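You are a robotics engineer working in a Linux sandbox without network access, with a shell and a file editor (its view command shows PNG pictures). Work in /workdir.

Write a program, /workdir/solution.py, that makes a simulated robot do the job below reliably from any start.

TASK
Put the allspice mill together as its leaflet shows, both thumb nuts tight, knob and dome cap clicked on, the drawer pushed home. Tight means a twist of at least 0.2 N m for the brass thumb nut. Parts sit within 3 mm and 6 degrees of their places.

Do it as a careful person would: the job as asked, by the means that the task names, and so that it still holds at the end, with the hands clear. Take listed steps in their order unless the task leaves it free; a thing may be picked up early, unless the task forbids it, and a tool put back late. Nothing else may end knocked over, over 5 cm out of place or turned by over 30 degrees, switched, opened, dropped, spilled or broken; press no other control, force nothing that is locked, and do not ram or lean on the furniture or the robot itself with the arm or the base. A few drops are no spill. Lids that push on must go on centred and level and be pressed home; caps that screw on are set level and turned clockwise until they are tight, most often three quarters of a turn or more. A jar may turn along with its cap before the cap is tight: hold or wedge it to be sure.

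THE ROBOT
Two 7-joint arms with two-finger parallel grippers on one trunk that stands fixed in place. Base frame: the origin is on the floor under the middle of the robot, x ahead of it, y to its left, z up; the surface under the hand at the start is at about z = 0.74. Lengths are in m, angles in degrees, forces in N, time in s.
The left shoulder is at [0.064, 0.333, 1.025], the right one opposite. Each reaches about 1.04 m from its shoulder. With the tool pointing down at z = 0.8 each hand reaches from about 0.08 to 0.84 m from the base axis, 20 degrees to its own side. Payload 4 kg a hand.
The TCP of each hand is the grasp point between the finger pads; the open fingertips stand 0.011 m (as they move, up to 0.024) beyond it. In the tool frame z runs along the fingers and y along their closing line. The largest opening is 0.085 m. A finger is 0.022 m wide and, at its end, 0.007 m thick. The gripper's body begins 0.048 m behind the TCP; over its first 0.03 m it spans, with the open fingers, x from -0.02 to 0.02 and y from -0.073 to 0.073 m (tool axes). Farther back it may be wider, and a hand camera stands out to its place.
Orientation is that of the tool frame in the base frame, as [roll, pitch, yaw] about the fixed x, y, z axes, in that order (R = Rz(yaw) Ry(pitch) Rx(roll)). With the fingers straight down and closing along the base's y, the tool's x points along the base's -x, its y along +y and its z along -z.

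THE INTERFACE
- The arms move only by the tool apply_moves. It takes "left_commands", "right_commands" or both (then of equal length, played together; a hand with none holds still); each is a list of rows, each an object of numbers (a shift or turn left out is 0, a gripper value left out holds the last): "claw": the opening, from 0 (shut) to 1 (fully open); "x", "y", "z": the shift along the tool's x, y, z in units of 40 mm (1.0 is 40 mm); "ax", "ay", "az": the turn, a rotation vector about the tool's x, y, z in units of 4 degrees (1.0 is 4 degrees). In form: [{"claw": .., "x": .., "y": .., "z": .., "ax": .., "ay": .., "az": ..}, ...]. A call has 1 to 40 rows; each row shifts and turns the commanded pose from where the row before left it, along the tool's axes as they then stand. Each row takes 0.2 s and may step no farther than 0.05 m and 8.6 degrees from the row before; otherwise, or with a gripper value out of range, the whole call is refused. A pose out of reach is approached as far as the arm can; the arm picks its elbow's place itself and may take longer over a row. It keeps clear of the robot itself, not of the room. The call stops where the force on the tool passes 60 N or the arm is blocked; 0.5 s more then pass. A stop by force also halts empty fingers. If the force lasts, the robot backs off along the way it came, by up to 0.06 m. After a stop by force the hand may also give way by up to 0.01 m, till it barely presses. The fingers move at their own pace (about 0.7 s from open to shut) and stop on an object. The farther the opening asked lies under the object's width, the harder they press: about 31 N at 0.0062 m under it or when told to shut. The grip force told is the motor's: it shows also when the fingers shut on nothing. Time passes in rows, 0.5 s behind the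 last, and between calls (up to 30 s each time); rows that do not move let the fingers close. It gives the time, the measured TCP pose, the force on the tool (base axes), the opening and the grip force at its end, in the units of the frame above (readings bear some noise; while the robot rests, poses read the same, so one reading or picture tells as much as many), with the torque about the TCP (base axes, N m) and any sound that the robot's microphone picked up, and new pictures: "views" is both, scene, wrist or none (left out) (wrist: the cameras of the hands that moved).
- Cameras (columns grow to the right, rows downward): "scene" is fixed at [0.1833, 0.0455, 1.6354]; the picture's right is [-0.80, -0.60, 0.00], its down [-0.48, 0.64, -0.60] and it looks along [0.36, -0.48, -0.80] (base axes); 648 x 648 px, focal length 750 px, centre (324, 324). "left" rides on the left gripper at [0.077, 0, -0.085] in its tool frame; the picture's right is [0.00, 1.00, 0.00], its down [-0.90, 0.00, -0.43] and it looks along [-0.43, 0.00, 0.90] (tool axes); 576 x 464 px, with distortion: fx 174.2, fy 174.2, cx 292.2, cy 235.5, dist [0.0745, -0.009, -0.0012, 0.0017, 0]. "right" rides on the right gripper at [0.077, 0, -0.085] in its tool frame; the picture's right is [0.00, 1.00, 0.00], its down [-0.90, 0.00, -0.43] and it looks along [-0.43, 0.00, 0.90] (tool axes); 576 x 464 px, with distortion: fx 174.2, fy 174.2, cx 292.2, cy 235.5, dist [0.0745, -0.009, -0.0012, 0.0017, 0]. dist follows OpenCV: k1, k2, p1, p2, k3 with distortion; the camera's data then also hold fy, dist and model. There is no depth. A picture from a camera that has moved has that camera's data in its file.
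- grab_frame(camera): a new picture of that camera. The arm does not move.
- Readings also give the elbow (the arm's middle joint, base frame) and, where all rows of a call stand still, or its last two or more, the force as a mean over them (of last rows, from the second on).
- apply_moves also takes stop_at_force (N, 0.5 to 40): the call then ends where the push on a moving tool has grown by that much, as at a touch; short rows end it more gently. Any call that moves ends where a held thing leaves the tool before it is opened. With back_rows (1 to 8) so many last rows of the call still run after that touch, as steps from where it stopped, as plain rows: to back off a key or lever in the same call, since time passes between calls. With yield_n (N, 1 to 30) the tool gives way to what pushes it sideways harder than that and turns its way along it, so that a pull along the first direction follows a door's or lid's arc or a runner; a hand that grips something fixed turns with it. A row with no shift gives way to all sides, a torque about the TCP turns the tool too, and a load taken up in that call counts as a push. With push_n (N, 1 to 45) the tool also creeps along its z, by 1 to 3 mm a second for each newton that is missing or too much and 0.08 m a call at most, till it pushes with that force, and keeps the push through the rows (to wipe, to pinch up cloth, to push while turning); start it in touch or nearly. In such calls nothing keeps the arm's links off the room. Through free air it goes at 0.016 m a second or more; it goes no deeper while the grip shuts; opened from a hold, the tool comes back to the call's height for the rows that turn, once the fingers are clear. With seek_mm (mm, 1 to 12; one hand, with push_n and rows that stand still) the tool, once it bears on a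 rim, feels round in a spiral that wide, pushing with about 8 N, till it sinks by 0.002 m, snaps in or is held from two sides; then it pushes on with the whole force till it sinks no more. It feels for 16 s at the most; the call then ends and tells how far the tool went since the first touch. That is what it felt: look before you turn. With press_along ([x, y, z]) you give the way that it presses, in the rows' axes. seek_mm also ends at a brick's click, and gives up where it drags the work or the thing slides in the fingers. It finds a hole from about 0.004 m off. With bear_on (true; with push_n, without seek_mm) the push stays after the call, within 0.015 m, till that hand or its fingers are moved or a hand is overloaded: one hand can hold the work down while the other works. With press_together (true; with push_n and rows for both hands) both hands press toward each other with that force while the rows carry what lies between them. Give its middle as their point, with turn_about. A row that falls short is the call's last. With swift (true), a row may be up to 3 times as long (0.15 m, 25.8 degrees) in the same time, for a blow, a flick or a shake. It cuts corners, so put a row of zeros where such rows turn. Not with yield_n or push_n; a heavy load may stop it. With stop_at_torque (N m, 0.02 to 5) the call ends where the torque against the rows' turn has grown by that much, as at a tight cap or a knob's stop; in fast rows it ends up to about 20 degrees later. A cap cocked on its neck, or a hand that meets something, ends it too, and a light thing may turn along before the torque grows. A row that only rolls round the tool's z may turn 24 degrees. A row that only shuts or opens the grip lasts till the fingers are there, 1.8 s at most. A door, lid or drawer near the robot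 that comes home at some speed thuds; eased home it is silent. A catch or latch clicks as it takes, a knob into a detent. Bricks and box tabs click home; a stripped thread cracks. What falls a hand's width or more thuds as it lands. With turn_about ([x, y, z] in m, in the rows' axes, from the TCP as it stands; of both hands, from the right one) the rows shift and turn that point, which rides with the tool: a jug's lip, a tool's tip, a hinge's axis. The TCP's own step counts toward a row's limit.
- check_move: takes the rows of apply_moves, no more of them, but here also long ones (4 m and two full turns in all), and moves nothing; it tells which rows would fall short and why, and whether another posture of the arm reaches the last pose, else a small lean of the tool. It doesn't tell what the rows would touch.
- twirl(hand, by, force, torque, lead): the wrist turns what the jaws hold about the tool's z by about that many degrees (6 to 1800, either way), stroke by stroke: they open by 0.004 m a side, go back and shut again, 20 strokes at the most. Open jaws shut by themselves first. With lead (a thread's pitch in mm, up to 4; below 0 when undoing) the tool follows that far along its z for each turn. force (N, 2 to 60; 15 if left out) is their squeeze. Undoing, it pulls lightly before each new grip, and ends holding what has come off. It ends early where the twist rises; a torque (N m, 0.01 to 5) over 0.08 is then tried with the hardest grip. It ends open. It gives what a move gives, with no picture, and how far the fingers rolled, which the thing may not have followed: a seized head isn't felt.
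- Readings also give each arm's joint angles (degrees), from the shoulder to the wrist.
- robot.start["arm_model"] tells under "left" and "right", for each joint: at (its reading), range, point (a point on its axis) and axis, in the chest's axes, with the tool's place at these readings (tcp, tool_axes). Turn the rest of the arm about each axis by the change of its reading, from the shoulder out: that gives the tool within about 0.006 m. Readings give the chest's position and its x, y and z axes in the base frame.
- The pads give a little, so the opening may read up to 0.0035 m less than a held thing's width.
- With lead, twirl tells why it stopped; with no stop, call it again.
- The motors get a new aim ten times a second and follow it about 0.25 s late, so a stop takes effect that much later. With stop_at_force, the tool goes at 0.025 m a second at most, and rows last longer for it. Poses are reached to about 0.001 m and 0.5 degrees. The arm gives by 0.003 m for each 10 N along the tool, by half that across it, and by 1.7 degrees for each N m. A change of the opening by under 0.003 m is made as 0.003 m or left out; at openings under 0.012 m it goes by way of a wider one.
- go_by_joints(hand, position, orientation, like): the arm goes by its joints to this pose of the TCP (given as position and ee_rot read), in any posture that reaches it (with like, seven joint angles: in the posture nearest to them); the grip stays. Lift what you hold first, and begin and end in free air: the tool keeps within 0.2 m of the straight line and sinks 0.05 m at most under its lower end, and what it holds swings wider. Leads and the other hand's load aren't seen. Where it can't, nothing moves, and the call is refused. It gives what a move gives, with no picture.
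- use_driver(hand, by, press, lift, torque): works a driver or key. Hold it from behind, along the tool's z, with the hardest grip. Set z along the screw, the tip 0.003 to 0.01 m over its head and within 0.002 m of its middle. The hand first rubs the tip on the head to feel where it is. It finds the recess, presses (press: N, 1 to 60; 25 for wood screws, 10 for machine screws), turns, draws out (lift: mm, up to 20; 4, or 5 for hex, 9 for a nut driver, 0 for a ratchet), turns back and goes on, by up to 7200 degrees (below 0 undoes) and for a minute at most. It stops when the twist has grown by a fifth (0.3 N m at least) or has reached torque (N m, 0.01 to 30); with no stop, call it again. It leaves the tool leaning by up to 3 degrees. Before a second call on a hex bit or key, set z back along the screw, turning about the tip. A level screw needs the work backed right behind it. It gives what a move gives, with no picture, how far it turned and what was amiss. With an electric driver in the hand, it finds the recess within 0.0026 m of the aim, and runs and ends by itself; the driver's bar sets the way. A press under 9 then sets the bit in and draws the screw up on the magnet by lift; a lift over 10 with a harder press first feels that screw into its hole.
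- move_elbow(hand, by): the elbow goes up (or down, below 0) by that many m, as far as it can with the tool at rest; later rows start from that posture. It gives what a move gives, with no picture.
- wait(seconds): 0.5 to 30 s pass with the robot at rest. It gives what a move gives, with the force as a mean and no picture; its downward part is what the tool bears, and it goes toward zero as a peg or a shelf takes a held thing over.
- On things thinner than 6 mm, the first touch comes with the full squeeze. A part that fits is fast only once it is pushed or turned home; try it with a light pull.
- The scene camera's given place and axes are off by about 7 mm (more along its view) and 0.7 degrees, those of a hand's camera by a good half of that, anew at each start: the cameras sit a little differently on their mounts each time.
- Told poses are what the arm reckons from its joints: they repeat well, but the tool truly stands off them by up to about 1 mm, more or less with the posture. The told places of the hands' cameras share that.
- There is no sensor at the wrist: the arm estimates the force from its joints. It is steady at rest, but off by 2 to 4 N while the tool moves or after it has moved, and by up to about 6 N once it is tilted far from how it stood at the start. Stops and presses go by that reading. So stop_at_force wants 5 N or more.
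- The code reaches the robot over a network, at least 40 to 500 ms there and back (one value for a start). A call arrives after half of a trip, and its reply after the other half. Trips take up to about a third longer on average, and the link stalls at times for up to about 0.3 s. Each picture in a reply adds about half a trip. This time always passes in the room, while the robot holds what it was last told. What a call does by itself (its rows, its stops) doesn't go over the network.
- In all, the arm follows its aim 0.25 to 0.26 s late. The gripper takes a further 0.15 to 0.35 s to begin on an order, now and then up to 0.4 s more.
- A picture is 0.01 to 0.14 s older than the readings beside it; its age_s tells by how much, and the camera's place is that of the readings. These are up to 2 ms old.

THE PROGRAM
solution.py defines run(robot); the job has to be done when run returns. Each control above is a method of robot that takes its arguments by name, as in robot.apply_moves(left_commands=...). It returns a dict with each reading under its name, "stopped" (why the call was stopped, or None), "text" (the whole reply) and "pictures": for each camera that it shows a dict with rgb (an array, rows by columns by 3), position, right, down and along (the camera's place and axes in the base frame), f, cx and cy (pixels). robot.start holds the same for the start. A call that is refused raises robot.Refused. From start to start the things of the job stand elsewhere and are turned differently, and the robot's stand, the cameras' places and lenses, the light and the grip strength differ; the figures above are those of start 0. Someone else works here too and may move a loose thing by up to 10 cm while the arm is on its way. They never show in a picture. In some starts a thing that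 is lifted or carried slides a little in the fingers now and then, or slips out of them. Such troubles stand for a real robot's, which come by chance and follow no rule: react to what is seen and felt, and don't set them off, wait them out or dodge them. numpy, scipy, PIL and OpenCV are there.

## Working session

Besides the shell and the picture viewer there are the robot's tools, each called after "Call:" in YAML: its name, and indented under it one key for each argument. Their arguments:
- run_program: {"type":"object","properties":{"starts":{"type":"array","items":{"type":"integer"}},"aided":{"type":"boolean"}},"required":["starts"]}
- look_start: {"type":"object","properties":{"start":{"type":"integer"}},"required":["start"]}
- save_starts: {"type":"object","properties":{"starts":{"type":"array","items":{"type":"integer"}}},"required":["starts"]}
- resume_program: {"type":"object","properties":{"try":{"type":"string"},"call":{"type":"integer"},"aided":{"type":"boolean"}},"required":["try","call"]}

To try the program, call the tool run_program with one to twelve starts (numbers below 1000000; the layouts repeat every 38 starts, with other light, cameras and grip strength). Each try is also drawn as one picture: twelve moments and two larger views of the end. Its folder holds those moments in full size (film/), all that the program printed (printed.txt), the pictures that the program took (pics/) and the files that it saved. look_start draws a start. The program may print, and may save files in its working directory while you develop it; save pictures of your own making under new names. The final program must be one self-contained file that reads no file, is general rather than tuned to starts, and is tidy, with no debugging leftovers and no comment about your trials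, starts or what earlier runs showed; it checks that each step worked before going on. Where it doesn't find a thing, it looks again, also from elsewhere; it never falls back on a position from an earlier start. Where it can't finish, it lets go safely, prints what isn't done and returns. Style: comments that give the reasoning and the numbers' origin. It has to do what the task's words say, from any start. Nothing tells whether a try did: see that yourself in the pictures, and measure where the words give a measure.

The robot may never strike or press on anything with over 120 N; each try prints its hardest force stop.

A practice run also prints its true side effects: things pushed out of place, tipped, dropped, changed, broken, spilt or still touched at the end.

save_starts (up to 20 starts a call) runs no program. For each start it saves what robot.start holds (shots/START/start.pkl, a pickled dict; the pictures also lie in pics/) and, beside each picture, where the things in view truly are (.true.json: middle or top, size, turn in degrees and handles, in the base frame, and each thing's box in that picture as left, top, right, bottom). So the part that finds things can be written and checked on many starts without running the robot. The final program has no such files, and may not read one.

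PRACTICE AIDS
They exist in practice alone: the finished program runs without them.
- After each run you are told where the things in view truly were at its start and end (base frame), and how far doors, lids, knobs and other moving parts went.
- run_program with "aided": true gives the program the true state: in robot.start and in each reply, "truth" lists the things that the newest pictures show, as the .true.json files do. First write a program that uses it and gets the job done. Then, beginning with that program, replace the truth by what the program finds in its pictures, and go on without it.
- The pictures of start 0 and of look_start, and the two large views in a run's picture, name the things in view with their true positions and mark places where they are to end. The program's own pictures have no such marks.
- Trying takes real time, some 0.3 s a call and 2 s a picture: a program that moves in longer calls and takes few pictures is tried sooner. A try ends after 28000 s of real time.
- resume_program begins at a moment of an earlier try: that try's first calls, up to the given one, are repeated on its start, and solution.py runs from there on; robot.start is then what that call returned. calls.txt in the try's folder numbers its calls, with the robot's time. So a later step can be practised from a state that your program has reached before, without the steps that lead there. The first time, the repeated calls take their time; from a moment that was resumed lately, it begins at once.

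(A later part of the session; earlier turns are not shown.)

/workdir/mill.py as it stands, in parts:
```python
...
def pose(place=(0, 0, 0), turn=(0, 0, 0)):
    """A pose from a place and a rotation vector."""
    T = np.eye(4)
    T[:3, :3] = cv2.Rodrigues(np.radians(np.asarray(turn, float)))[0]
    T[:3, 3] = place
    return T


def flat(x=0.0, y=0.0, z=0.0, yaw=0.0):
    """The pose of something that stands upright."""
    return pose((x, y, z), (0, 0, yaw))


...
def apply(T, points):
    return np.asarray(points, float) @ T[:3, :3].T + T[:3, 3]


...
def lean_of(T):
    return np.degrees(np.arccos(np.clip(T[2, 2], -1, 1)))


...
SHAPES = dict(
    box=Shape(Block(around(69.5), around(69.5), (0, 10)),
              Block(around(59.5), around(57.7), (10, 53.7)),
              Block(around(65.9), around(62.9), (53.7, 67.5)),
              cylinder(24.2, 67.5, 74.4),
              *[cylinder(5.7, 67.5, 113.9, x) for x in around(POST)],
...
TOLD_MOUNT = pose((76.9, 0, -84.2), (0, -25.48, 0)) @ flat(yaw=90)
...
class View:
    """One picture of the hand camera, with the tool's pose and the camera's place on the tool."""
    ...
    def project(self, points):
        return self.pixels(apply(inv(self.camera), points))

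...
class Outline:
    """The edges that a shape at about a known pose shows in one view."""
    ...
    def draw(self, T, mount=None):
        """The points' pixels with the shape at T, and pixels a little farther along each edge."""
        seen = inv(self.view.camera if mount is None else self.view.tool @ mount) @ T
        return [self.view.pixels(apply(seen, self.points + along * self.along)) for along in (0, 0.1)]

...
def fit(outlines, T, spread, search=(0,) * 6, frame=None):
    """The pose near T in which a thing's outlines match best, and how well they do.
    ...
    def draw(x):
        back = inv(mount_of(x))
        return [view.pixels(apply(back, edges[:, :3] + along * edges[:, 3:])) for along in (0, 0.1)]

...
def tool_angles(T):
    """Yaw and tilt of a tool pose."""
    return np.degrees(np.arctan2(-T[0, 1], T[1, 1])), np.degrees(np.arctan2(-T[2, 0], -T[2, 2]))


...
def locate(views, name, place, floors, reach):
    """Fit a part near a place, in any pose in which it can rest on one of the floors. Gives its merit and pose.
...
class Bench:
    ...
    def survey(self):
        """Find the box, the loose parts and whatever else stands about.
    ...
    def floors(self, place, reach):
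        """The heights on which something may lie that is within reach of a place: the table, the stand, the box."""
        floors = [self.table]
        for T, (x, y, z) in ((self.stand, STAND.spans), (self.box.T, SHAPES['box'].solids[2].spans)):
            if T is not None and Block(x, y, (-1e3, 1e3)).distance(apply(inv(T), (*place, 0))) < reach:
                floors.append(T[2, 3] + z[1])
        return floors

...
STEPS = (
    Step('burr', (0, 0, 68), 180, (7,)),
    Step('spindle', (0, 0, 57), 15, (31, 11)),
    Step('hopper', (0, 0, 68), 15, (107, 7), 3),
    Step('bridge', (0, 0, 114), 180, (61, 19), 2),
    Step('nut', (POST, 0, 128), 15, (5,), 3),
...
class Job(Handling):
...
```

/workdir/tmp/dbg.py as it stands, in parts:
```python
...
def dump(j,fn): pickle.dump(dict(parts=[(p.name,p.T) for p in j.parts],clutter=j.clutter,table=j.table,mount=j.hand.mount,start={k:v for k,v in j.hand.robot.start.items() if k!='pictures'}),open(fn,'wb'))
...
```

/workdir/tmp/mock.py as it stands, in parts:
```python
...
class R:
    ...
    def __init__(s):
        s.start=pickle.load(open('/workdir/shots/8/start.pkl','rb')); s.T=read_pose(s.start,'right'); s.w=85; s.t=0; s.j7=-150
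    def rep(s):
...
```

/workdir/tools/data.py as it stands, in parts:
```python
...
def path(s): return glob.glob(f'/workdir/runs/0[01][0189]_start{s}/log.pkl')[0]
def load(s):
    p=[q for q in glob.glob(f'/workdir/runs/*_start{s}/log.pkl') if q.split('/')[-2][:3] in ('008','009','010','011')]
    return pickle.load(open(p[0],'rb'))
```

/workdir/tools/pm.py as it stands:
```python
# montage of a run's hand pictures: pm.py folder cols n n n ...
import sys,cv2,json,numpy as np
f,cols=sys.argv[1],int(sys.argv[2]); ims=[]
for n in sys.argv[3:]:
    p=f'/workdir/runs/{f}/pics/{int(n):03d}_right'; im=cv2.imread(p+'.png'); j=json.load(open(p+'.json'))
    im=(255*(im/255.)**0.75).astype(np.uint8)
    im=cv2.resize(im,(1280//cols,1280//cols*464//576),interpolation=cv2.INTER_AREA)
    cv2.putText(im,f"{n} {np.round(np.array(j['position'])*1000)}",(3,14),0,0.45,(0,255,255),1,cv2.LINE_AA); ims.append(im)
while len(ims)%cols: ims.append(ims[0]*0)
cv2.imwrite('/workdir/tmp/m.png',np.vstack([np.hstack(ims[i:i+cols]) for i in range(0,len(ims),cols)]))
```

View /workdir/tmp/m.png

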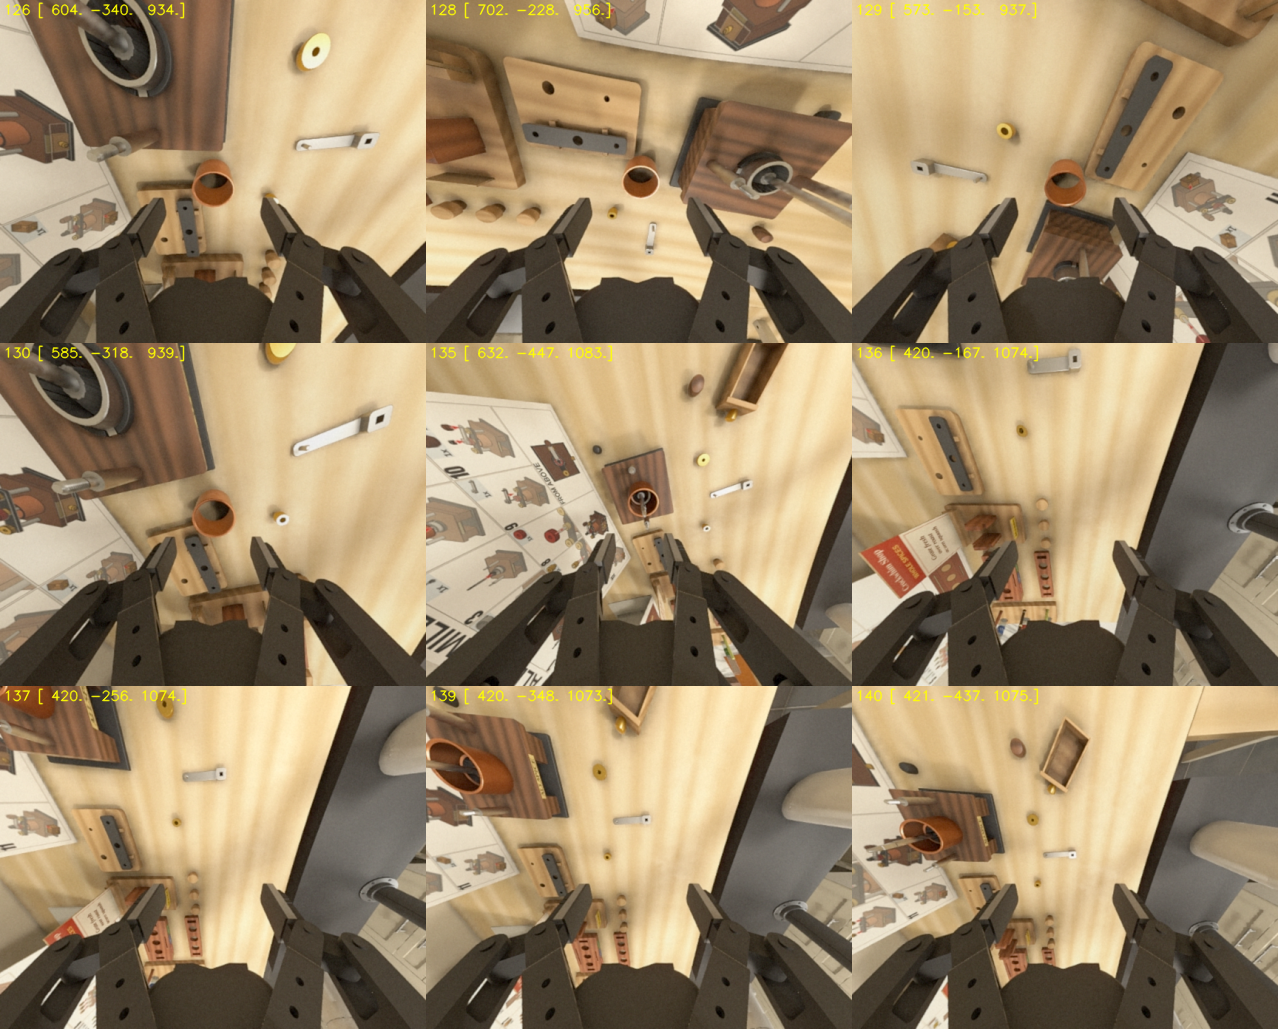

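```bash
cd /workdir && ls runs/027_start117/pics/*right.png | sed 's/.*\///;s/_right.png//' | sort -n | tr '\n' ' ' | cut -c1-420; python3 tools/pm.py 027_start117 3 92 97 98 118 119 120 121 122 123 2>&1 | tail -1; grep -h SLID runs/02[0-6]*/log.txt | cut -c1-200 | head -40
```

```text
000 002 004 005 006 008 009 010 012 013 014 016 017 018 020 021 022 024 025 026 028 029 031 032 034 040 048 049 054 062 063 068 076 077 082 091 092 097 098 099 100 101 103 104 105 106 107 109 110 111 112 113 114 116 117 118 119 120 121 123 124 125 126 128 129 130 131 132 133 134 135 137 138 139 140 141 142 143 145 146 147 148 149 151 152 153 154 156 157 158 159 160 161 162 163 164 166 167 168 169 170 171 172 173 174 
FileNotFoundError: [Errno 2] No such file or directory: '/workdir/runs/027_start117/pics/122_right.json'
561 hold nut 1 kept [-0.1  0.  -0.1] slid [-3.9  7.1 -4. ] gain 0.05 w 25.2 yaw 168 tilt -10 TRUE [-1.7  0.   1.4] tilt 179 (thought 0) SLID
244 hold nut 1 kept [1.9 0.2 0.6] slid [ 1.6  1.3 -1.9] gain 0.01 w 26.1 yaw 64 tilt 0 TRUE [ 2.9 -0.5  0.1] tilt 1 (thought 0) SLID
857 hold drawer 1 kept [ 0.5 -0.   0.5] slid [-0.6 -0.3 -9.1] gain 0.43 w 58.0 yaw 184 tilt -0 TRUE [-1.2  0.2 -5.2] tilt 9 (thought 0) SLID
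860 hold drawer 2 kept [ 1.1 -0.2 -0.3] slid [-0.5 -0.3 -9.1] gain 0.15 w 58.0 yaw 184 tilt 0 TRUE [  1.7   0.3 -12.8] tilt 24 (thought 0) SLID
864 hold drawer 1 kept [ 1.   0.1 -0.9] slid [ -0.2   4.3 -11.2] gain 0.18 w 58.0 yaw 183 tilt -9 TRUE [  1.2  -0.1 -13.5] tilt 15 (thought 9) SLID
867 hold drawer 2 kept [-0.2 -0.1 -0.2] slid [ -3.    7.  -11.8] gain 0.13 w 58.0 yaw 184 tilt -9 TRUE [  4.3  -0.1 -18.4] tilt 24 (thought 9) SLID
910 hold drawer 1 kept [-0.6  0.   0.4] slid [ -3.6   5.6 -10.3] gain 0.19 w 58.0 yaw 184 tilt -12 TRUE [  0.5  -0.6 -11. ] tilt 7 (thought 12) SLID
913 hold drawer 2 kept [-0.4 -0.1  0.4] slid [ -0.2   1.9 -11.2] gain 0.14 w 58.0 yaw 184 tilt -11 TRUE [  2.3   0.  -15.7] tilt 17 (thought 11) SLID
973 hold drawer 1 kept [-0.3  0.1  0. ] slid [ -0.1   7.4 -11.2] gain 0.26 w 58.0 yaw 184 tilt -11 TRUE [  3.4  -0.1 -13.6] tilt 15 (thought 11) SLID
976 hold drawer 2 kept [-0.3  0.1  0.2] slid [ -2.1   9.1 -12.3] gain 0.20 w 58.0 yaw 184 tilt -11 TRUE [  6.2  -0.2 -18.2] tilt 24 (thought 11) SLID
1027 hold drawer 1 kept [ 0.1  0.  -0.1] slid [  1.6  10.4 -11.9] gain 0.18 w 58.0 yaw 23 tilt -13 TRUE [ 11.2  -0.7 -23.2] tilt 35 (thought 13) SLID
1028 hold drawer 2 kept [ 0.   0.1 -0.1] slid [  3.1   9.  -11. ] gain 0.22 w 58.0 yaw 23 tilt -13 TRUE [ 11.   -0.7 -23.5] tilt 35 (thought 13) SLID
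1050 hold drawer 1 kept [-0.9 -0.1 -0.2] slid [-2.8 -0.7 -8.6] gain 0.17 w 58.0 yaw 184 tilt -1 TRUE [-3.1  0.5 -5.7] tilt 8 (thought 0) SLID
1053 hold drawer 2 kept [-0.8 -0.2 -0.1] slid [-2.7 -0.9 -8.6] gain 0.08 w 58.0 yaw 184 tilt -0 TRUE [ -0.6   0.1 -13.3] tilt 24 (thought 0) SLID
1058 hold drawer 1 kept [-0.1  0.   0.2] slid [ -3.3   4.7 -10.9] gain 0.14 w 58.0 yaw 184 tilt -9 TRUE [ -1.3   0.  -13.5] tilt 16 (thought 8) SLID
1061 hold drawer 2 kept [-0.2  0.  -0. ] slid [ -1.3   2.7 -11. ] gain 0.05 w 58.0 yaw 184 tilt -8 TRUE [  1.2   0.8 -17.1] tilt 23 (thought 8) SLID
1065 hold drawer 1 kept [-0.  -0.  -0.1] slid [-3.4 10.5 -5.1] gain 0.16 w 58.0 yaw 184 tilt -0 TRUE [  1.3   0.1 -17.7] tilt 32 (thought 0) SLID
1068 hold drawer 2 kept [-0.1  0.  -0.1] slid [-2.5 10.2 -3.1] gain 0.17 w 58.0 yaw 184 tilt -1 TRUE [  1.5   0.6 -17.7] tilt 31 (thought 0) SLID
1104 hold drawer 1 kept [ 0.1 -0.2 -0.2] slid [ 1.2  9.9 -5.8] gain 0.23 w 58.0 yaw 184 tilt -3 TRUE [  8.2   0.2 -24. ] tilt 46 (thought 3) SLID
1106 hold drawer 2 kept [ 0.2 -0.3 -0.2] slid [ 1.1 10.2 -5.2] gain 0.22 w 58.0 yaw 184 tilt -3 TRUE [  8.1   0.6 -23.8] tilt 45 (thought 3) SLID
1138 hold drawer 1 kept [ 0.4 -0.2 -0.1] slid [ 1.4 11.4 -8. ] gain 0.17 w 58.0 yaw 184 tilt -5 TRUE [  9.6   0.  -25.1] tilt 46 (thought 5) SLID
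1141 hold drawer 2 kept [ 0.5 -0.2 -0.2] slid [  1.7   9.8 -11.3] gain 0.16 w 58.0 yaw 184 tilt -6 TRUE [ 10.   -0.2 -24.4] tilt 45 (thought 5) SLID
1146 hold drawer 1 kept [ 0.4 -0.  -0.2] slid [  1.2  10.2 -11.2] gain 0.19 w 58.0 yaw 184 tilt -11 TRUE [  9.8   0.8 -24.7] tilt 40 (thought 11) SLID
1149 hold drawer 2 kept [ 0.3 -0.2 -0.1] slid [  1.6  10.2 -10. ] gain 0.19 w 58.0 yaw 184 tilt -11 TRUE [  9.9  -0.  -24.9] tilt 40 (thought 11) SLID
1186 hold drawer 1 kept [ 0.1 -0.  -0.1] slid [ 1.   9.4 -4.5] gain 0.20 w 58.0 yaw 21 tilt -10 TRUE [  9.4   0.  -25.3] tilt 41 (thought 10) SLID
1188 hold drawer 2 kept [ 0.2 -0.1 -0.2] slid [ 1.   9.5 -4.5] gain 0.21 w 58.0 yaw 22 tilt -10 TRUE [  9.2  -0.5 -24.8] tilt 41 (thought 10) SLID
1263 hold drawer 1 kept [ 0.1  0.  -0.2] slid [ -1.8  -0.1 -12.4] gain 0.27 w 58.0 yaw 183 tilt 0 TRUE [-2.2  0.7 -9.7] tilt 16 (thought 0) SLID
1266 hold drawer 2 kept [ 0.1  0.1 -0.2] slid [ -1.4  -0.1 -11.3] gain 0.13 w 58.0 yaw 183 tilt 1 TRUE [ -0.    1.3 -14.4] tilt 27 (thought 0) SLID
1270 hold drawer 1 kept [ 0.3  0.  -0.1] slid [ -3.8   6.3 -13. ] gain 0.10 w 58.0 yaw 183 tilt -11 TRUE [ -0.3   0.5 -15.2] tilt 15 (thought 11) SLID
1273 hold drawer 2 kept [ 0.3 -0.  -0.2] slid [ -5.3   8.4 -11. ] gain 0.05 w 58.0 yaw 183 tilt -11 TRUE [  2.7   0.3 -19.9] tilt 24 (thought 11) SLID
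1278 hold drawer 1 kept [ 0.  -0.  -0.3] slid [-0.6  8.7 -9.5] gain 0.18 w 58.0 yaw 183 tilt 0 TRUE [  2.9   1.1 -19. ] tilt 36 (thought 0) SLID
1281 hold drawer 2 kept [ 0.2 -0.1 -0.3] slid [ -0.9   8.7 -10.6] gain 0.18 w 58.0 yaw 183 tilt 0 TRUE [  2.8   0.5 -19.5] tilt 36 (thought 0) SLID
1338 hold drawer 1 kept [0.1 0.1 0.4] slid [ 0.9  9.3 -9.1] gain 0.20 w 58.0 yaw 183 tilt -10 TRUE [  9.7   0.5 -25.1] tilt 40 (thought 11) SLID
1342 hold drawer 2 kept [ 0.   0.  -0.1] slid [ 1.5  9.1 -7.9] gain 0.17 w 58.0 yaw 183 tilt -10 TRUE [  9.4   0.8 -24.3] tilt 40 (thought 11) SLID
1375 hold drawer 1 kept [ 0.  -0.  -0.1] slid [ 1.4  9.1 -8.5] gain 0.20 w 58.0 yaw 184 tilt -7 TRUE [  9.8   0.5 -24.6] tilt 43 (thought 8) SLID
1378 hold drawer 2 kept [ 0.2 -0.1 -0.3] slid [ 1.4  9.  -8.6] gain 0.19 w 58.0 yaw 184 tilt -8 TRUE [  9.3   0.3 -24.5] tilt 42 (thought 8) SLID
1436 hold drawer 1 kept [-0.  -0.  -0.1] slid [ 1.5  9.3 -5.5] gain 0.21 w 58.0 yaw 22 tilt -8 TRUE [  9.    0.4 -25.2] tilt 42 (thought 9) SLID
1438 hold drawer 2 kept [0.2 0.  0.1] slid [ 1.5  9.4 -5.5] gain 0.25 w 58.0 yaw 22 tilt -8 TRUE [  9.3   0.5 -25. ] tilt 42 (thought 9) SLID
1504 hold drawer 1 kept [-0.3  0.  -0. ] slid [  0.   -1.5 -11.5] gain 0.29 w 58.0 yaw 183 tilt -0 TRUE [-2.6  1.1 -9.8] tilt 17 (thought 1) SLID
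1507 hold drawer 2 kept [-0.4 -0.1  0. ] slid [ -0.2  -1.3 -11.6] gain 0.15 w 58.0 yaw 183 tilt 0 TRUE [ -0.7   0.1 -13.9] tilt 25 (thought 0) SLID
```

```bash
cd /workdir && python3 tools/pm.py 027_start117 3 92 97 120 121 123 124; grep -H SLID runs/02[0-6]*/log.txt | grep -v drawer | cut -c1-170; for f in runs/02[0-6]*/log.txt; do grep -H "slipped out" $f | cut -c1-120; done
```

```text
runs/020_start56/log.txt:561 hold nut 1 kept [-0.1  0.  -0.1] slid [-3.9  7.1 -4. ] gain 0.05 w 25.2 yaw 168 tilt -10 TRUE [-1.7  0.   1.4] tilt 179 (thought 0) SLID
runs/020_start60/log.txt:244 hold nut 1 kept [1.9 0.2 0.6] slid [ 1.6  1.3 -1.9] gain 0.01 w 26.1 yaw 64 tilt 0 TRUE [ 2.9 -0.5  0.1] tilt 1 (thought 0) SLID
runs/020_start62/log.txt:796 hold knob 1 kept [-0.3 -0.  -0. ] slid [ 0.  -3.8 -9.3] gain 0.24 w 24.6 yaw 113 tilt -10 TRUE [  0.9   0.1 -10.6] tilt 8 (thought 0) SLID
runs/020_start62/log.txt:798 hold knob 2 kept [-0.6 -0.  -0.2] slid [ 0.  -3.9 -9.2] gain 0.21 w 24.6 yaw 113 tilt -10 TRUE [ 0.7 -0.8 -9.6] tilt 8 (thought 0) SLID
runs/020_start62/log.txt:805 hold knob 1 kept [-0.8 -0.1 -0.1] slid [-0.7 -2.5 -7.7] gain 0.04 w 24.6 yaw 218 tilt -19 TRUE [  1.5  -0.3 -10.6] tilt 17 (thought 9) SLID
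runs/020_start62/log.txt:806 hold knob 1 kept [-0.5 -0.  -0. ] slid [-1.8 10.8 -5.5] gain 0.07 w 24.6 yaw 218 tilt -10 TRUE [  2.   -0.  -10.3] tilt 8 (thought 0) SLID
runs/020_start62/log.txt:808 hold knob 2 kept [-0.7 -0.1 -0.1] slid [ 0.4 -4.7 -8.1] gain 0.11 w 24.6 yaw 218 tilt -10 TRUE [  0.9  -0.  -10.4] tilt 8 (thought 0) SLID
runs/020_start62/log.txt:825 hold knob 1 kept [-0.2  0.  -0.1] slid [  0.1 -10.2 -10.4] gain 0.09 w 23.8 yaw 218 tilt -18 TRUE [  3.   -0.2 -18.4] tilt 13 (thought 8) SLI
runs/020_start62/log.txt:827 hold knob 2 kept [-0.4  0.  -0.2] slid [  0.5 -10.5  -9.6] gain 0.14 w 23.8 yaw 218 tilt -18 TRUE [  3.2  -0.3 -18.3] tilt 13 (thought 8) SLI
runs/020_start62/log.txt:847 hold knob 1 kept [-0.9 -0.1  0.3] slid [-1.3  4.9 12.6] gain 0.05 w 23.8 yaw 120 tilt -19 TRUE [  3.5   0.  -25. ] tilt 11 (thought 10) SLID
runs/020_start63/log.txt:256 hold nut 1 kept [1.6 0.2 0.4] slid [1.4 0.6 0.6] gain 0.00 w 25.7 yaw 116 tilt -0 TRUE [ 2.3 -0.2 -0.7] tilt 1 (thought 0) SLID
runs/020_start84/log.txt:1891 hold knob 1 kept [ 0.3  0.  -0. ] slid [-1.7 10.3 -3.1] gain 0.18 w 24.3 yaw 82 tilt -11 TRUE [  7.   -0.2 -12.2] tilt 69 (thought 0) SLID
runs/020_start84/log.txt:1893 hold knob 2 kept [ 0.3  0.1 -0.1] slid [-0.6  8.8 -5.8] gain 0.20 w 24.3 yaw 82 tilt -11 TRUE [  7.   -0.1 -12.3] tilt 69 (thought 0) SLID
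runs/020_start84/log.txt:1896 hold knob 1 kept [-0.1  0.  -0.1] slid [-1.  10.3 -7.2] gain 0.21 w 24.3 yaw 81 tilt -16 TRUE [  6.7   0.3 -12.8] tilt 63 (thought 6) SLID
runs/020_start84/log.txt:1898 hold knob 2 kept [-0.6 -0.1 -0.1] slid [-0.2  7.4 -4.4] gain 0.13 w 24.3 yaw 81 tilt -16 TRUE [  7.5   0.3 -12.7] tilt 63 (thought 6) SLID
runs/020_start84/log.txt:1913 hold knob 1 kept [1.  0.1 0.3] slid [-0.9  4.   2.4] gain -0.00 w 24.3 yaw 81 tilt -15 TRUE [  8.4   0.  -14.8] tilt 83 (thought 4) SLID
runs/020_start84/log.txt:1929 hold knob 1 kept [ 0.2  0.1 -0. ] slid [ 0.6  4.5 -4.7] gain 0.06 w 24.3 yaw 150 tilt -10 TRUE [  9.   -0.3 -16.6] tilt 104 (thought 1) SLID
runs/020_start84/log.txt:1931 hold knob 2 kept [-0.1  0.   0. ] slid [ 0.2  4.7 -6.5] gain 0.10 w 24.3 yaw 150 tilt -10 TRUE [  8.8  -0.7 -17. ] tilt 104 (thought 1) SLID
runs/024_start69/log.txt:739 hold crank 1 kept [ 0.2 -0.   0.4] slid [ 1.5 -1.4  2.8] gain 0.05 w 20.0 yaw 2 tilt -1 TRUE [0.4 0.  1.1] tilt 3 (thought 0) SLID
runs/024_start69/log.txt:742 hold crank 2 kept [ 0.2 -0.1  0.4] slid [ 1.5 -1.4  2.8] gain 0.04 w 20.0 yaw 2 tilt -1 TRUE [0.1 0.2 1.4] tilt 3 (thought 0) SLID
runs/024_start86/log.txt:105 hold spindle 1 kept [0.7 0.  0.7] slid [-2.1  6.4  1.2] gain -0.03 w 8.0 yaw 81 tilt -0 TRUE [ 0.6 -0.5  2.2] tilt 1 (thought 0) SLID
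runs/026_start45/log.txt:993 hold crank 1 kept [0. 0. 1.] slid [ 0.9 -0.6  4. ] gain 0.07 w 20.0 yaw 275 tilt -0 TRUE [0.1 0.3 2.3] tilt 4 (thought 0) SLID
runs/026_start45/log.txt:995 hold crank 2 kept [-0.1  0.   1.3] slid [ 0.4 -0.6  4.2] gain 0.05 w 20.0 yaw 275 tilt -0 TRUE [-0.4  0.4  2.7] tilt 4 (thought 0) SLID
runs/026_start68/log.txt:900 hold knob 1 kept [ 1.2  0.1 -0.3] slid [-0.6  3.4  0.4] gain 0.10 w 24.3 yaw 39 tilt 0 TRUE [-0.9  0.5  2.1] tilt 0 (thought 0) SLID
runs/026_start68/log.txt:902 hold knob 2 kept [ 1.4  0.4 -0.7] slid [-0.5  3.3  0.2] gain 0.07 w 24.3 yaw 39 tilt -0 TRUE [-0.6  0.1  2.7] tilt 0 (thought 0) SLID
runs/020_start56/log.txt:493 TROUBLE the nut slipped out of the fingers
runs/020_start64/log.txt:130 TROUBLE the spindle slipped out of the fingers
runs/020_start69/log.txt:172 TROUBLE the hopper slipped out of the fingers
runs/020_start86/log.txt:102 TROUBLE the spindle slipped out of the fingers
runs/023_start1/log.txt:80 TROUBLE the nut slipped out of the fingers
runs/023_start1/log.txt:202 TROUBLE the cap slipped out of the fingers
runs/023_start1/log.txt:365 TROUBLE the knob slipped out of the fingers
runs/023_start1/log.txt:448 TROUBLE the ring slipped out of the fingers
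runs/023_start1/log.txt:518 TROUBLE the bush slipped out of the fingers
runs/023_start1/log.txt:588 TROUBLE the hopper slipped out of the fingers
runs/023_start2/log.txt:101 TROUBLE the spindle slipped out of the fingers
runs/023_start2/log.txt:229 TROUBLE the nut slipped out of the fingers
runs/023_start2/log.txt:307 TROUBLE the crank slipped out of the fingers
runs/023_start56/log.txt:539 TROUBLE the bush slipped out of the fingers
runs/024_start2/log.txt:108 TROUBLE the spindle slipped out of the fingers
runs/024_start2/log.txt:308 TROUBLE the nut slipped out of the fingers
runs/024_start2/log.txt:396 TROUBLE the crank slipped out of the fingers
runs/024_start2/log.txt:518 TROUBLE the cap slipped out of the fingers
runs/024_start2/log.txt:612 TROUBLE the drawer slipped out of the fingers
runs/024_start3/log.txt:80 TROUBLE the burr slipped out of the fingers
runs/024_start3/log.txt:163 TROUBLE the bush slipped out of the fingers
runs/024_start3/log.txt:243 TROUBLE the ring slipped out of the fingers
runs/024_start3/log.txt:326 TROUBLE the knob slipped out of the fingers
runs/024_start3/log.txt:407 TROUBLE the nut slipped out of the fingers
runs/024_start5/log.txt:84 TROUBLE the crank slipped out of the fingers
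runs/024_start5/log.txt:270 TROUBLE the nut slipped out of the fingers
runs/024_start5/log.txt:356 TROUBLE the cap slipped out of the fingers
runs/024_start56/log.txt:120 TROUBLE the burr slipped out of the fingers
runs/024_start56/log.txt:196 TROUBLE the burr slipped out of the fingers
runs/024_start6/log.txt:82 TROUBLE the ring slipped out of the fingers
runs/024_start6/log.txt:169 TROUBLE the bridge slipped out of the fingers
runs/024_start6/log.txt:270 TROUBLE the hopper slipped out of the fingers
runs/024_start6/log.txt:355 TROUBLE the crank slipped out of the fingers
runs/024_start6/log.txt:489 TROUBLE the spindle slipped out of the fingers
runs/024_start64/log.txt:518 TROUBLE the bush slipped out of the fingers
runs/024_start69/log.txt:176 TROUBLE the hopper slipped out of the fingers
runs/024_start7/log.txt:111 TROUBLE the spindle slipped out of the fingers
runs/024_start7/log.txt:403 TROUBLE the nut slipped out of the fingers
runs/024_start7/log.txt:498 TROUBLE the crank slipped out of the fingers
runs/024_start7/log.txt:624 TROUBLE the cap slipped out of the fingers
runs/024_start7/log.txt:715 TROUBLE the drawer slipped out of the fingers
runs/026_start4/log.txt:144 TROUBLE the spindle slipped out of the fingers
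runs/026_start4/log.txt:282 TROUBLE the hopper slipped out of the fingers
runs/026_start4/log.txt:394 TROUBLE the bridge slipped out of the fingers
runs/026_start4/log.txt:510 TROUBLE the knob slipped out of the fingers
runs/026_start4/log.txt:619 TROUBLE the bush slipped out of the fingers
runs/026_start45/log.txt:197 TROUBLE the nut slipped out of the fingers
runs/026_start45/log.txt:720 TROUBLE the bush slipped out of the fingers
runs/026_start5/log.txt:95 TROUBLE the crank slipped out of the fingers
runs/026_start5/log.txt:242 TROUBLE the drawer slipped out of the fingers
runs/026_start5/log.txt:572 TROUBLE the nut slipped out of the fingers
runs/026_start5/log.txt:668 TROUBLE the burr slipped out of the fingers
runs/026_start5/log.txt:759 TROUBLE the cap slipped out of the fingers
runs/026_start64/log.txt:603 TROUBLE the knob slipped out of the fingers
runs/026_start68/log.txt:272 TROUBLE the hopper slipped out of the fingers
runs/026_start7/log.txt:157 TROUBLE the spindle slipped out of the fingers
runs/026_start7/log.txt:437 TROUBLE the nut slipped out of the fingers
runs/026_start7/log.txt:543 TROUBLE the crank slipped out of the fingers
runs/026_start7/log.txt:687 TROUBLE the cap slipped out of the fingers
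runs/026_start7/log.txt:831 TROUBLE the drawer slipped out of the fingers
```

View /workdir/tmp/m.png

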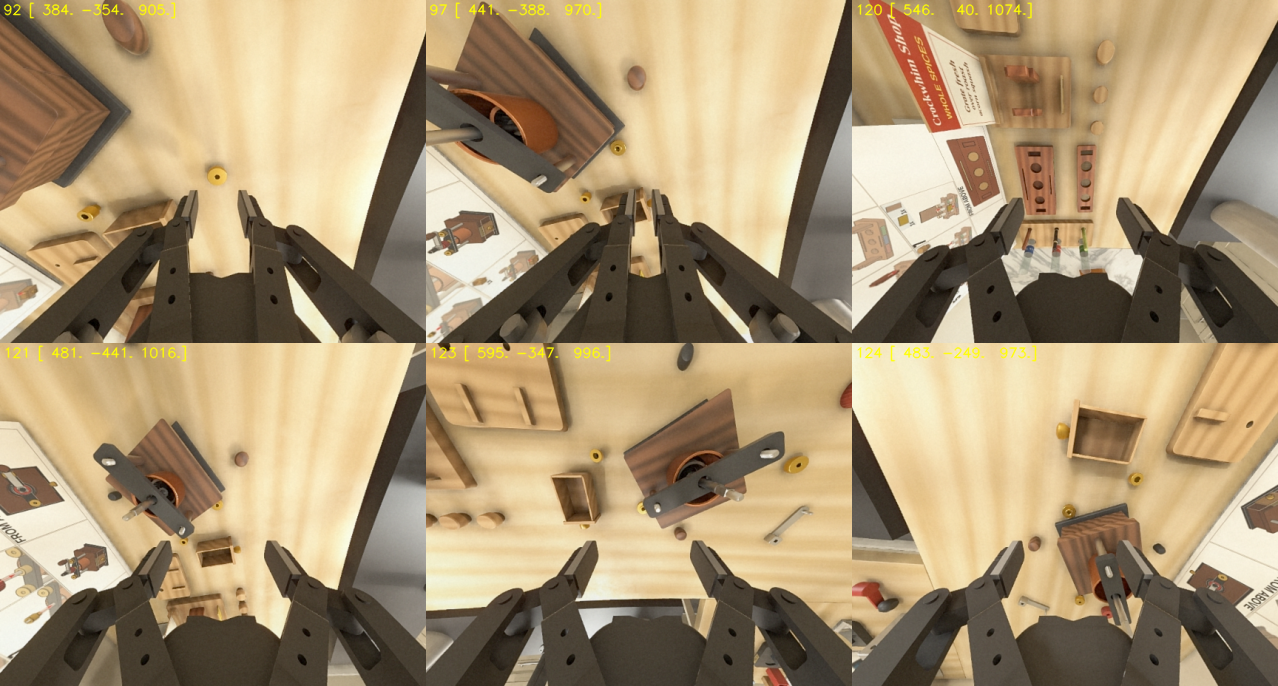

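```bash
cd /workdir && cat > tmp/sl.py <<'E'
import re,pickle,numpy as np
for f in '020_start56 020_start64 020_start69 020_start86 023_start56 024_start56 024_start64 024_start69 026_start45 026_start64 026_start68'.split():
    L=open(f'runs/{f}/log.txt').read().split('\n')
    try: B=[T for n,T in pickle.load(open(f'runs/{f}/bench.pkl','rb'))['parts'] if n=='box'][0]
    except Exception: B=np.eye(4)
    for i,l in enumerate(L):
        if 'slipped out' in l:
            print('==',f,l,'box',B[:2,3].round())
            calls=[m for m in L[max(i-14,0):i] if m.startswith('    #')][-3:]
            for m in calls:
                print('   ',re.sub(r" F .*? w "," w ",re.sub(r"J \[.*?\]","",m))[:260])
E
python3 tmp/sl.py
```

```text
== 020_start56 493 TROUBLE the nut slipped out of the fingers box [ 624. -414.]
        #113 490.0 apply_moves n=5  {'stop_at_force': 6} -> [ 697.5 -695.2  767.7] [179.7, -10.2, -44.9] w 0.0424 0.0  
        #114 491.4 apply_moves n=1 claw=16 {} -> [ 697.9 -695.9  767.2] [179.7, -10.2, -44.9] w 0.026 31.8  
        #115 493.2 apply_moves n=14  {'views': 'wrist'} -> [ 695.2 -695.2  959.4] [179.7, -10.2, -44.9] w 0.0163 0.1  stopped in row 6: the held thing left the tool; the commanded pose is now the measured one
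== 020_start64 130 TROUBLE the spindle slipped out of the fingers box [ 647. -385.]
        #43 126.2 apply_moves n=5  {'stop_at_force': 6} -> [ 660.9 -224.4  839. ] [179.9, -0.3, 108.2] w 0.0244 0.1  
        #44 127.6 apply_moves n=1 claw=0 {} -> [ 660.8 -224.5  840.1] [179.9, -0.3, 108.2] w 0.008 20.4  
        #45 129.6 apply_moves n=12  {'views': 'wrist'} -> [ 654.7 -289.3  982.9] [179.8, -0.3, 108.2] w 0.0 14.9  heard: thud | stopped in row 8: the held thing left the tool; the commanded pose is now the measured one
== 020_start69 172 TROUBLE the hopper slipped out of the fingers box [ 748. -691.]
        #55 166.2 apply_moves n=5  {'stop_at_force': 6} -> [ 448.5 -147.1  799. ] [179.9, 0.3, -90.0] w 0.0727 0.1  
        #56 167.4 apply_moves n=1 claw=47 {} -> [ 448.5 -147.1  799.3] [179.9, 0.3, -90.0] w 0.0563 31.6  
        #57 172.2 apply_moves n=23  {'views': 'wrist'} -> [ 538.2 -681.4 1000.9] [-180.0, 0.6, -57.4] w 0.0468 0.1  heard: thud | stopped in row 21: the held thing left the tool; the commanded pose is now the measured one
== 020_start86 102 TROUBLE the spindle slipped out of the fingers box [ 639. -355.]
        #33 98.6 apply_moves n=5  {'stop_at_force': 6} -> [ 707.  -219.1  839.1] [-179.9, 0.1, -47.1] w 0.0239 0.2  
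        #34 100.1 apply_moves n=1 claw=0 {} -> [ 707.  -219.1  839.3] [-179.9, 0.1, -47.1] w 0.008 36.0  
        #35 101.7 apply_moves n=11  {'views': 'wrist'} -> [ 706.7 -219.   981.2] [-180.0, 0.0, -47.1] w 0.0 27.5  stopped in row 5: the held thing left the tool; the commanded pose is now the measured one
== 023_start56 539 TROUBLE the bush slipped out of the fingers box [ 624. -414.]
        #213 536.1 apply_moves n=5  {'stop_at_force': 6} -> [ 605.7 -138.5  773.7] [-180.0, -0.1, -90.0] w 0.0316 0.0  
        #214 537.4 apply_moves n=1 claw=9 {} -> [ 605.7 -138.4  774. ] [-180.0, -0.1, -90.0] w 0.0187 31.4  
        #215 539.4 apply_moves n=22  {'views': 'wrist'} -> [ 596.8 -210.9  804.8] [-179.9, 0.1, -89.4] w 0.0096 0.1  stopped in row 7: the held thing left the tool; the commanded pose is now the measured one
== 024_start56 120 TROUBLE the burr slipped out of the fingers box [ 624. -414.]
        #33 116.8 apply_moves n=5  {'stop_at_force': 6} -> [ 397.8 -447.5  771.6] [179.9, 0.1, -135.9] w 0.0528 0.0  
        #34 118.1 apply_moves n=1 claw=30 {} -> [ 397.9 -447.3  771.9] [-180.0, -0.4, -135.9] w 0.04 35.5  
        #35 119.5 apply_moves n=19  {'views': 'wrist'} -> [ 412.7 -448.   820.3] [-179.8, -0.1, -128.9] w 0.03 0.1  stopped in row 5: the held thing left the tool; the commanded pose is now the measured one
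== 024_start56 196 TROUBLE the burr slipped out of the fingers box [ 624. -414.]
        #57 192.7 apply_moves n=5  {'stop_at_force': 6} -> [ 399.6 -449.9  772.5] [-179.9, -0.2, -137.2] w 0.0532 0.1  
        #58 194.2 apply_moves n=1 claw=30 {} -> [ 399.7 -450.   772.6] [180.0, -0.1, -136.7] w 0.04 33.2  
        #59 196.1 apply_moves n=18  {'views': 'wrist'} -> [ 446.4 -449.5  854.9] [-179.7, -0.4, -114.6] w 0.0304 0.2  stopped in row 7: the held thing left the tool; the commanded pose is now the measured one
== 024_start64 518 TROUBLE the bush slipped out of the fingers box [ 647. -385.]
        #209 515.0 apply_moves n=5  {'stop_at_force': 6} -> [798.3 -49.7 776.5] [-180.0, -20.0, 15.0] w 0.0324 0.1  
        #210 516.4 apply_moves n=1 claw=9 {} -> [798.3 -49.6 776.7] [-180.0, -20.0, 15.0] w 0.0188 18.9  
        #211 518.0 apply_moves n=26  {'views': 'wrist'} -> [789.2 -69.1 844.7] [-180.0, -20.1, 14.6] w 0.0088 0.1  stopped in row 5: the held thing left the tool; the commanded pose is now the measured one
== 024_start69 176 TROUBLE the hopper slipped out of the fingers box [ 748. -691.]
        #55 171.7 apply_moves n=5  {'stop_at_force': 6} -> [ 447.8 -147.   799.5] [179.8, -0.1, -90.1] w 0.0697 0.1  
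        #56 173.2 apply_moves n=1 claw=47 {} -> [ 447.9 -146.9  799.9] [179.9, 0.0, -90.1] w 0.0563 32.5  
        #57 175.7 apply_moves n=32  {'views': 'wrist'} -> [ 473.7 -287.4  824.7] [-179.9, 0.1, -100.8] w 0.0464 0.1  stopped in row 8: the held thing left the tool; the commanded pose is now the measured one
== 026_start45 197 TROUBLE the nut slipped out of the fingers box [ 660. -439.]
        #73 193.3 apply_moves n=5  {'stop_at_force': 6} -> [ 594.4 -558.5  767. ] [179.9, -0.1, -134.7] w 0.0396 0.0  
        #74 194.8 apply_moves n=1 claw=16 {} -> [ 594.5 -558.6  767. ] [179.9, -0.1, -134.7] w 0.0255 32.5  
        #75 196.6 apply_moves n=13  {'views': 'wrist'} -> [ 604.6 -548.2  880.8] [-179.7, 0.0, -134.3] w 0.0156 0.0  stopped in row 6: the held thing left the tool; the commanded pose is now the measured one
== 026_start45 720 TROUBLE the bush slipped out of the fingers box [ 660. -439.]
        #279 716.6 apply_moves n=5  {'stop_at_force': 6} -> [ 692.8 -139.9  773.4] [-179.9, -0.3, -60.1] w 0.0315 0.1  
        #280 718.0 apply_moves n=1 claw=9 {} -> [ 692.7 -139.9  773.5] [-179.9, -0.3, -60.1] w 0.0189 30.9  
        #281 719.7 apply_moves n=22  {'views': 'wrist'} -> [ 692.  -140.7  910.8] [-179.9, -0.4, -60.1] w 0.0097 0.1  heard: thud | stopped in row 6: the held thing left the tool; the commanded pose is now the measured one
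== 026_start64 603 TROUBLE the knob slipped out of the fingers box [ 647. -385.]
        #244 597.3 apply_moves n=5  {'stop_at_force': 6} -> [ 640.9 -598.5  773. ] [-180.0, 0.2, -135.0] w 0.0376 0.0  
        #245 598.5 apply_moves n=1 claw=15 {} -> [ 641.4 -598.3  773. ] [180.0, -0.3, -135.0] w 0.0244 18.1  
        #246 602.8 apply_moves n=22  {'views': 'wrist'} -> [ 649.9 -465.2  952.8] [-179.9, -0.3, -28.4] w 0.0148 0.0  heard: thud | stopped in row 20: the held thing left the tool; the commanded pose is now the measured one
== 026_start68 272 TROUBLE the hopper slipped out of the fingers box [ 624. -424.]
        #88 268.6 apply_moves n=5  {'stop_at_force': 6} -> [ 439.  -223.1  800.3] [180.0, 0.0, -90.4] w 0.0691 0.1  
        #89 270.0 apply_moves n=1 claw=47 {} -> [ 438.8 -223.2  800.2] [180.0, 0.1, -90.4] w 0.0564 29.3  
        #90 272.5 apply_moves n=20  {'views': 'wrist'} -> [ 505.1 -322.2  883.1] [179.9, -0.1, -79.5] w 0.0464 0.1  stopped in row 9: the held thing left the tool; the commanded pose is now the measured one
```

```bash
cd /workdir && export OMP_NUM_THREADS=1 OPENBLAS_NUM_THREADS=1
cat > tools/rp.py <<'E'
# replay the pictures of an unaided run
import sys,glob,json,pickle,os; sys.path.insert(0,'/workdir')
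from mill import *
import mill
np.set_printoptions(precision=2,suppress=True,linewidth=200)
def numbers(f): return sorted(int(p.split('/')[-1].split('_')[0]) for p in glob.glob(f'/workdir/runs/{f}/pics/*_right.png'))
def load(f,n,width=85,mount=TOLD_MOUNT):
    p=f'/workdir/runs/{f}/pics/{n:03d}_right'; j=json.load(open(p+'.json')); j['rgb']=cv2.imread(p+'.png')[...,::-1].copy(); return View(j,width,mount)
class R:
    class Refused(Exception): pass
    start=pickle.load(open('/workdir/shots/8/start.pkl','rb'))
def job(f):
    j=Job(R()); ns=iter(numbers(f)[1:]); j.look_from=lambda T:load(f,next(ns),85,j.hand.mount); j.survey(); return j
def put(j,count):
    for step in STEPS[len(j.placed):count]:
        p=next(p for p in j.loose if p.name==step.name); j.loose.remove(p); j.placed.append(p); p.T=j.box.T@flat(*step.place)
def lie(name,T): return f"mid {apply(T,SHAPES[name].middle).round(1)} lean {lean_of(T):.0f}"
E
cat > tmp/a1.py <<'E'
exec(open('/workdir/tools/rp.py').read())
f='027_start117'; j=job(f); print([(p.name,p.T[:2,3].round()) for p in j.parts]); put(j,4)
N=[n for n in numbers(f) if n>=121][:60]
for n in N:
    v=load(f,n,85,j.hand.mount)
    if abs(v.tool[2,3]-990)>3: print(n,v.tool[:3,3].round(),np.round(tool_angles(v.tool)))
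vs=[load(f,n,85,j.hand.mount) for n in (121,123,124)]
for fl in ([j.table],j.floors((498,-345),0)):
    m,T=locate(vs,'nut',np.array([498,-345.]),fl,16); print(fl,m,lie('nut',T))
for v in vs:
    m,T=locate([v],'nut',np.array([498,-345.]),[j.table],6); print(m,lie('nut',T))
E
python3 tmp/a1.py
```

```text
[('box', array([ 568., -407.])), ('ring', array([ 656., -640.])), ('cap', array([ 701., -402.])), ('nut', array([ 403., -279.])), ('knob', array([ 439., -425.])), ('bridge', array([ 653., -151.])), ('bush', array([ 595., -270.])), ('nut', array([ 568., -600.])), ('drawer', array([ 513., -225.])), ('hopper', array([ 552., -147.])), ('burr', array([ 715., -556.])), ('crank', array([ 416., -626.])), ('spindle', array([ 707., -188.]))]
121 [ 495. -365.  932.] [79. -0.]
123 [ 518. -345.  912.] [179.  -0.]
124 [ 494. -326.  889.] [-81.   0.]
125 [ 496. -341.  822.] [-60.  20.]
149 [ 494. -365.  931.] [78. -0.]
151 [ 517. -346.  912.] [179.   0.]
152 [ 495. -325.  890.] [-81.   0.]
153 [ 496. -342.  822.] [-60.  20.]
177 [ 495. -365.  928.] [79.  0.]
178 [ 518. -345.  911.] [178.   0.]
179 [ 495. -325.  890.] [-81.   0.]
181 [ 496. -342.  821.] [-60.  20.]
[np.float64(739.8763158956967)] 0.4761071065140354 mid [ 498.1 -345.3  745.7] lean 0
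[np.float64(739.8763158956967)] 0.4761071065140354 mid [ 498.1 -345.3  745.7] lean 0
0.3861968201754423 mid [ 498.2 -346.2  746.7] lean 0
0.43087824549375947 mid [ 499.  -340.8  752.7] lean 95
0.6702720345728623 mid [ 497.5 -344.4  746.7] lean 0
```

```bash
cd /workdir && export OMP_NUM_THREADS=1 OPENBLAS_NUM_THREADS=1 && cat > tmp/a2.py <<'E'
exec(open('/workdir/tools/rp.py').read())
f='027_start117'; j=job(f); put(j,4); pickle.dump((j.hand.mount,j.table,[(p.name,p.T) for p in j.parts]),open('tmp/j117.pkl','wb'))
rows=[]
vs=[load(f,n,w,j.hand.mount) for n,w in ((97,16),(121,85),(123,85),(124,85),(125,39))]
S=SHAPES['nut']
for T in (None,flat(498,-345,j.table),flat(498,-345,j.table+13.8)@pose(turn=(0,180,0))):
    row=[]
    for v in vs:
        c=v.project(np.array([498,-345,747.])); s=6.4; M=np.array([[s,0,128-c[0]*s],[0,s,128-c[1]*s]])
        im=cv2.warpAffine(v.rgb[...,::-1].copy(),M,(256,256),flags=cv2.INTER_CUBIC); im=(255*(im/255.)**0.7).astype(np.uint8)
        if T is not None:
            o=Outline(v,S,T,[(p.shape,p.T) for p in (j.box,*j.placed)]); F,m=fit([o],T,(3,3,0,0,0,0),(3,3,0,0,0,0),flat(498,-345,747)); print(round(m,2),round(o.share,2),end=' | ')
            if len(o.points):
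                for p in o.draw(F)[0]@M[:,:2].T+M[:,2]: cv2.circle(im,(int(p[0]),int(p[1])),1,(0,255,0),-1)
        row.append(im)
    print(); rows.append(np.hstack(row))
cv2.imwrite('tmp/m.png',np.vstack(rows))
E
python3 tmp/a2.py
```

```text
0.72 1.0 | 0.68 0.61 | 0.52 0.56 | 0.74 1.0 | 0.74 1.0 | 
0.59 1.0 | 0.57 0.6 | 0.5 0.55 | 0.58 1.0 | 0.65 1.0 | 
```

View /workdir/tmp/m.png

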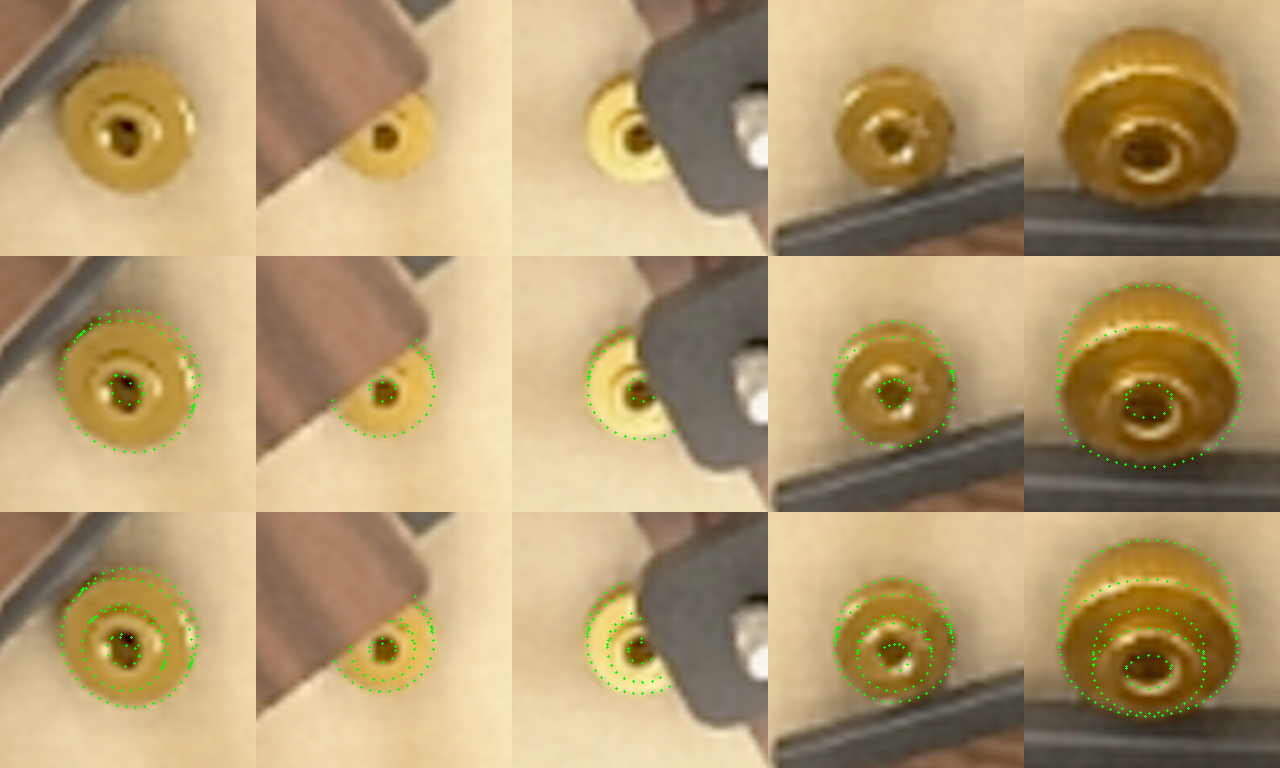

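```bash
cd /workdir && grep -H " examine " runs/02[346]*/log.txt | awk '{print $1,$3,$4,$6,"tilt",$NF}' | sed 's/runs\///;s/\/log.txt//' | sort -k2,2 -k6,6n | awk '{k=$2" "$3" rest"$4" tilt"$6; c[k]++; w[k]=w[k]" "$1} END{for(k in c) print k, c[k], substr(w[k],1,70)}' | sort | head -90
```

```text
bridge True rest0 tilt0 2  024_start6:233 026_start4:467
burr True rest0 tilt0 4  024_start3:134 024_start56:179 024_start56:252 026_start5:728
bush False rest0 tilt0 1  023_start1:570
bush False rest0 tilt90 10  023_start56:1047 023_start56:592 023_start56:604 023_start56:704 023_
bush True rest0 tilt0 4  024_start3:211 024_start64:571 026_start45:915 026_start4:692
bush True rest0 tilt90 1  026_start45:778
bush True rest1 tilt90 1  026_start45:882
bush True rest2 tilt90 1  026_start45:847
cap False rest0 tilt90 1  023_start1:254
cap True rest0 tilt0 5  023_start1:331 024_start2:574 024_start7:680 026_start5:820 026_start
cap True rest1 tilt90 3  023_start1:265 023_start1:296 026_start7:754
crank True rest0 tilt0 5  024_start2:477 024_start6:433 024_start7:580 026_start5:180 026_start
crank True rest3 tilt90 2  024_start5:161 024_start5:200
drawer False rest1 tilt90 1  026_start5:374
drawer True rest0 tilt0 4  024_start2:673 024_start7:795 026_start5:518 026_start7:918
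drawer True rest1 tilt90 1  026_start5:462
drawer True rest2 tilt14 2  026_start5:310 026_start5:339
hopper True rest0 tilt0 8  023_start1:641 024_start69:234 024_start6:319 024_start78:179 026_sta
knob True rest0 tilt0 4  023_start1:416 024_start3:376 026_start4:582 026_start64:698
knob True rest1 tilt90 1  026_start64:664
nut False rest0 tilt0 2  023_start2:281 023_start2:292
nut True rest0 tilt0 8  023_start1:172 024_start2:362 024_start3:458 024_start7:460 026_start
nut True rest1 tilt90 3  023_start1:132 026_start45:295 026_start45:325
nut True rest2 tilt180 1  026_start45:257
ring False rest0 tilt0 1  023_start1:502
ring True rest0 tilt0 3  024_start3:294 024_start6:132 026_start47:633
spindle False rest0 tilt54 1  023_start2:180
spindle False rest1 tilt95 2  024_start7:270 024_start7:381
spindle True rest0 tilt0 2  024_start6:554 026_start4:228
spindle True rest1 tilt100 3  024_start7:176 024_start7:203 024_start7:229
spindle True rest1 tilt52 4  024_start2:178 024_start2:208 024_start2:235 024_start2:261
spindle True rest1 tilt95 2  024_start7:343 026_start7:291
spindle True rest1 tilt97 1  026_start7:247
```

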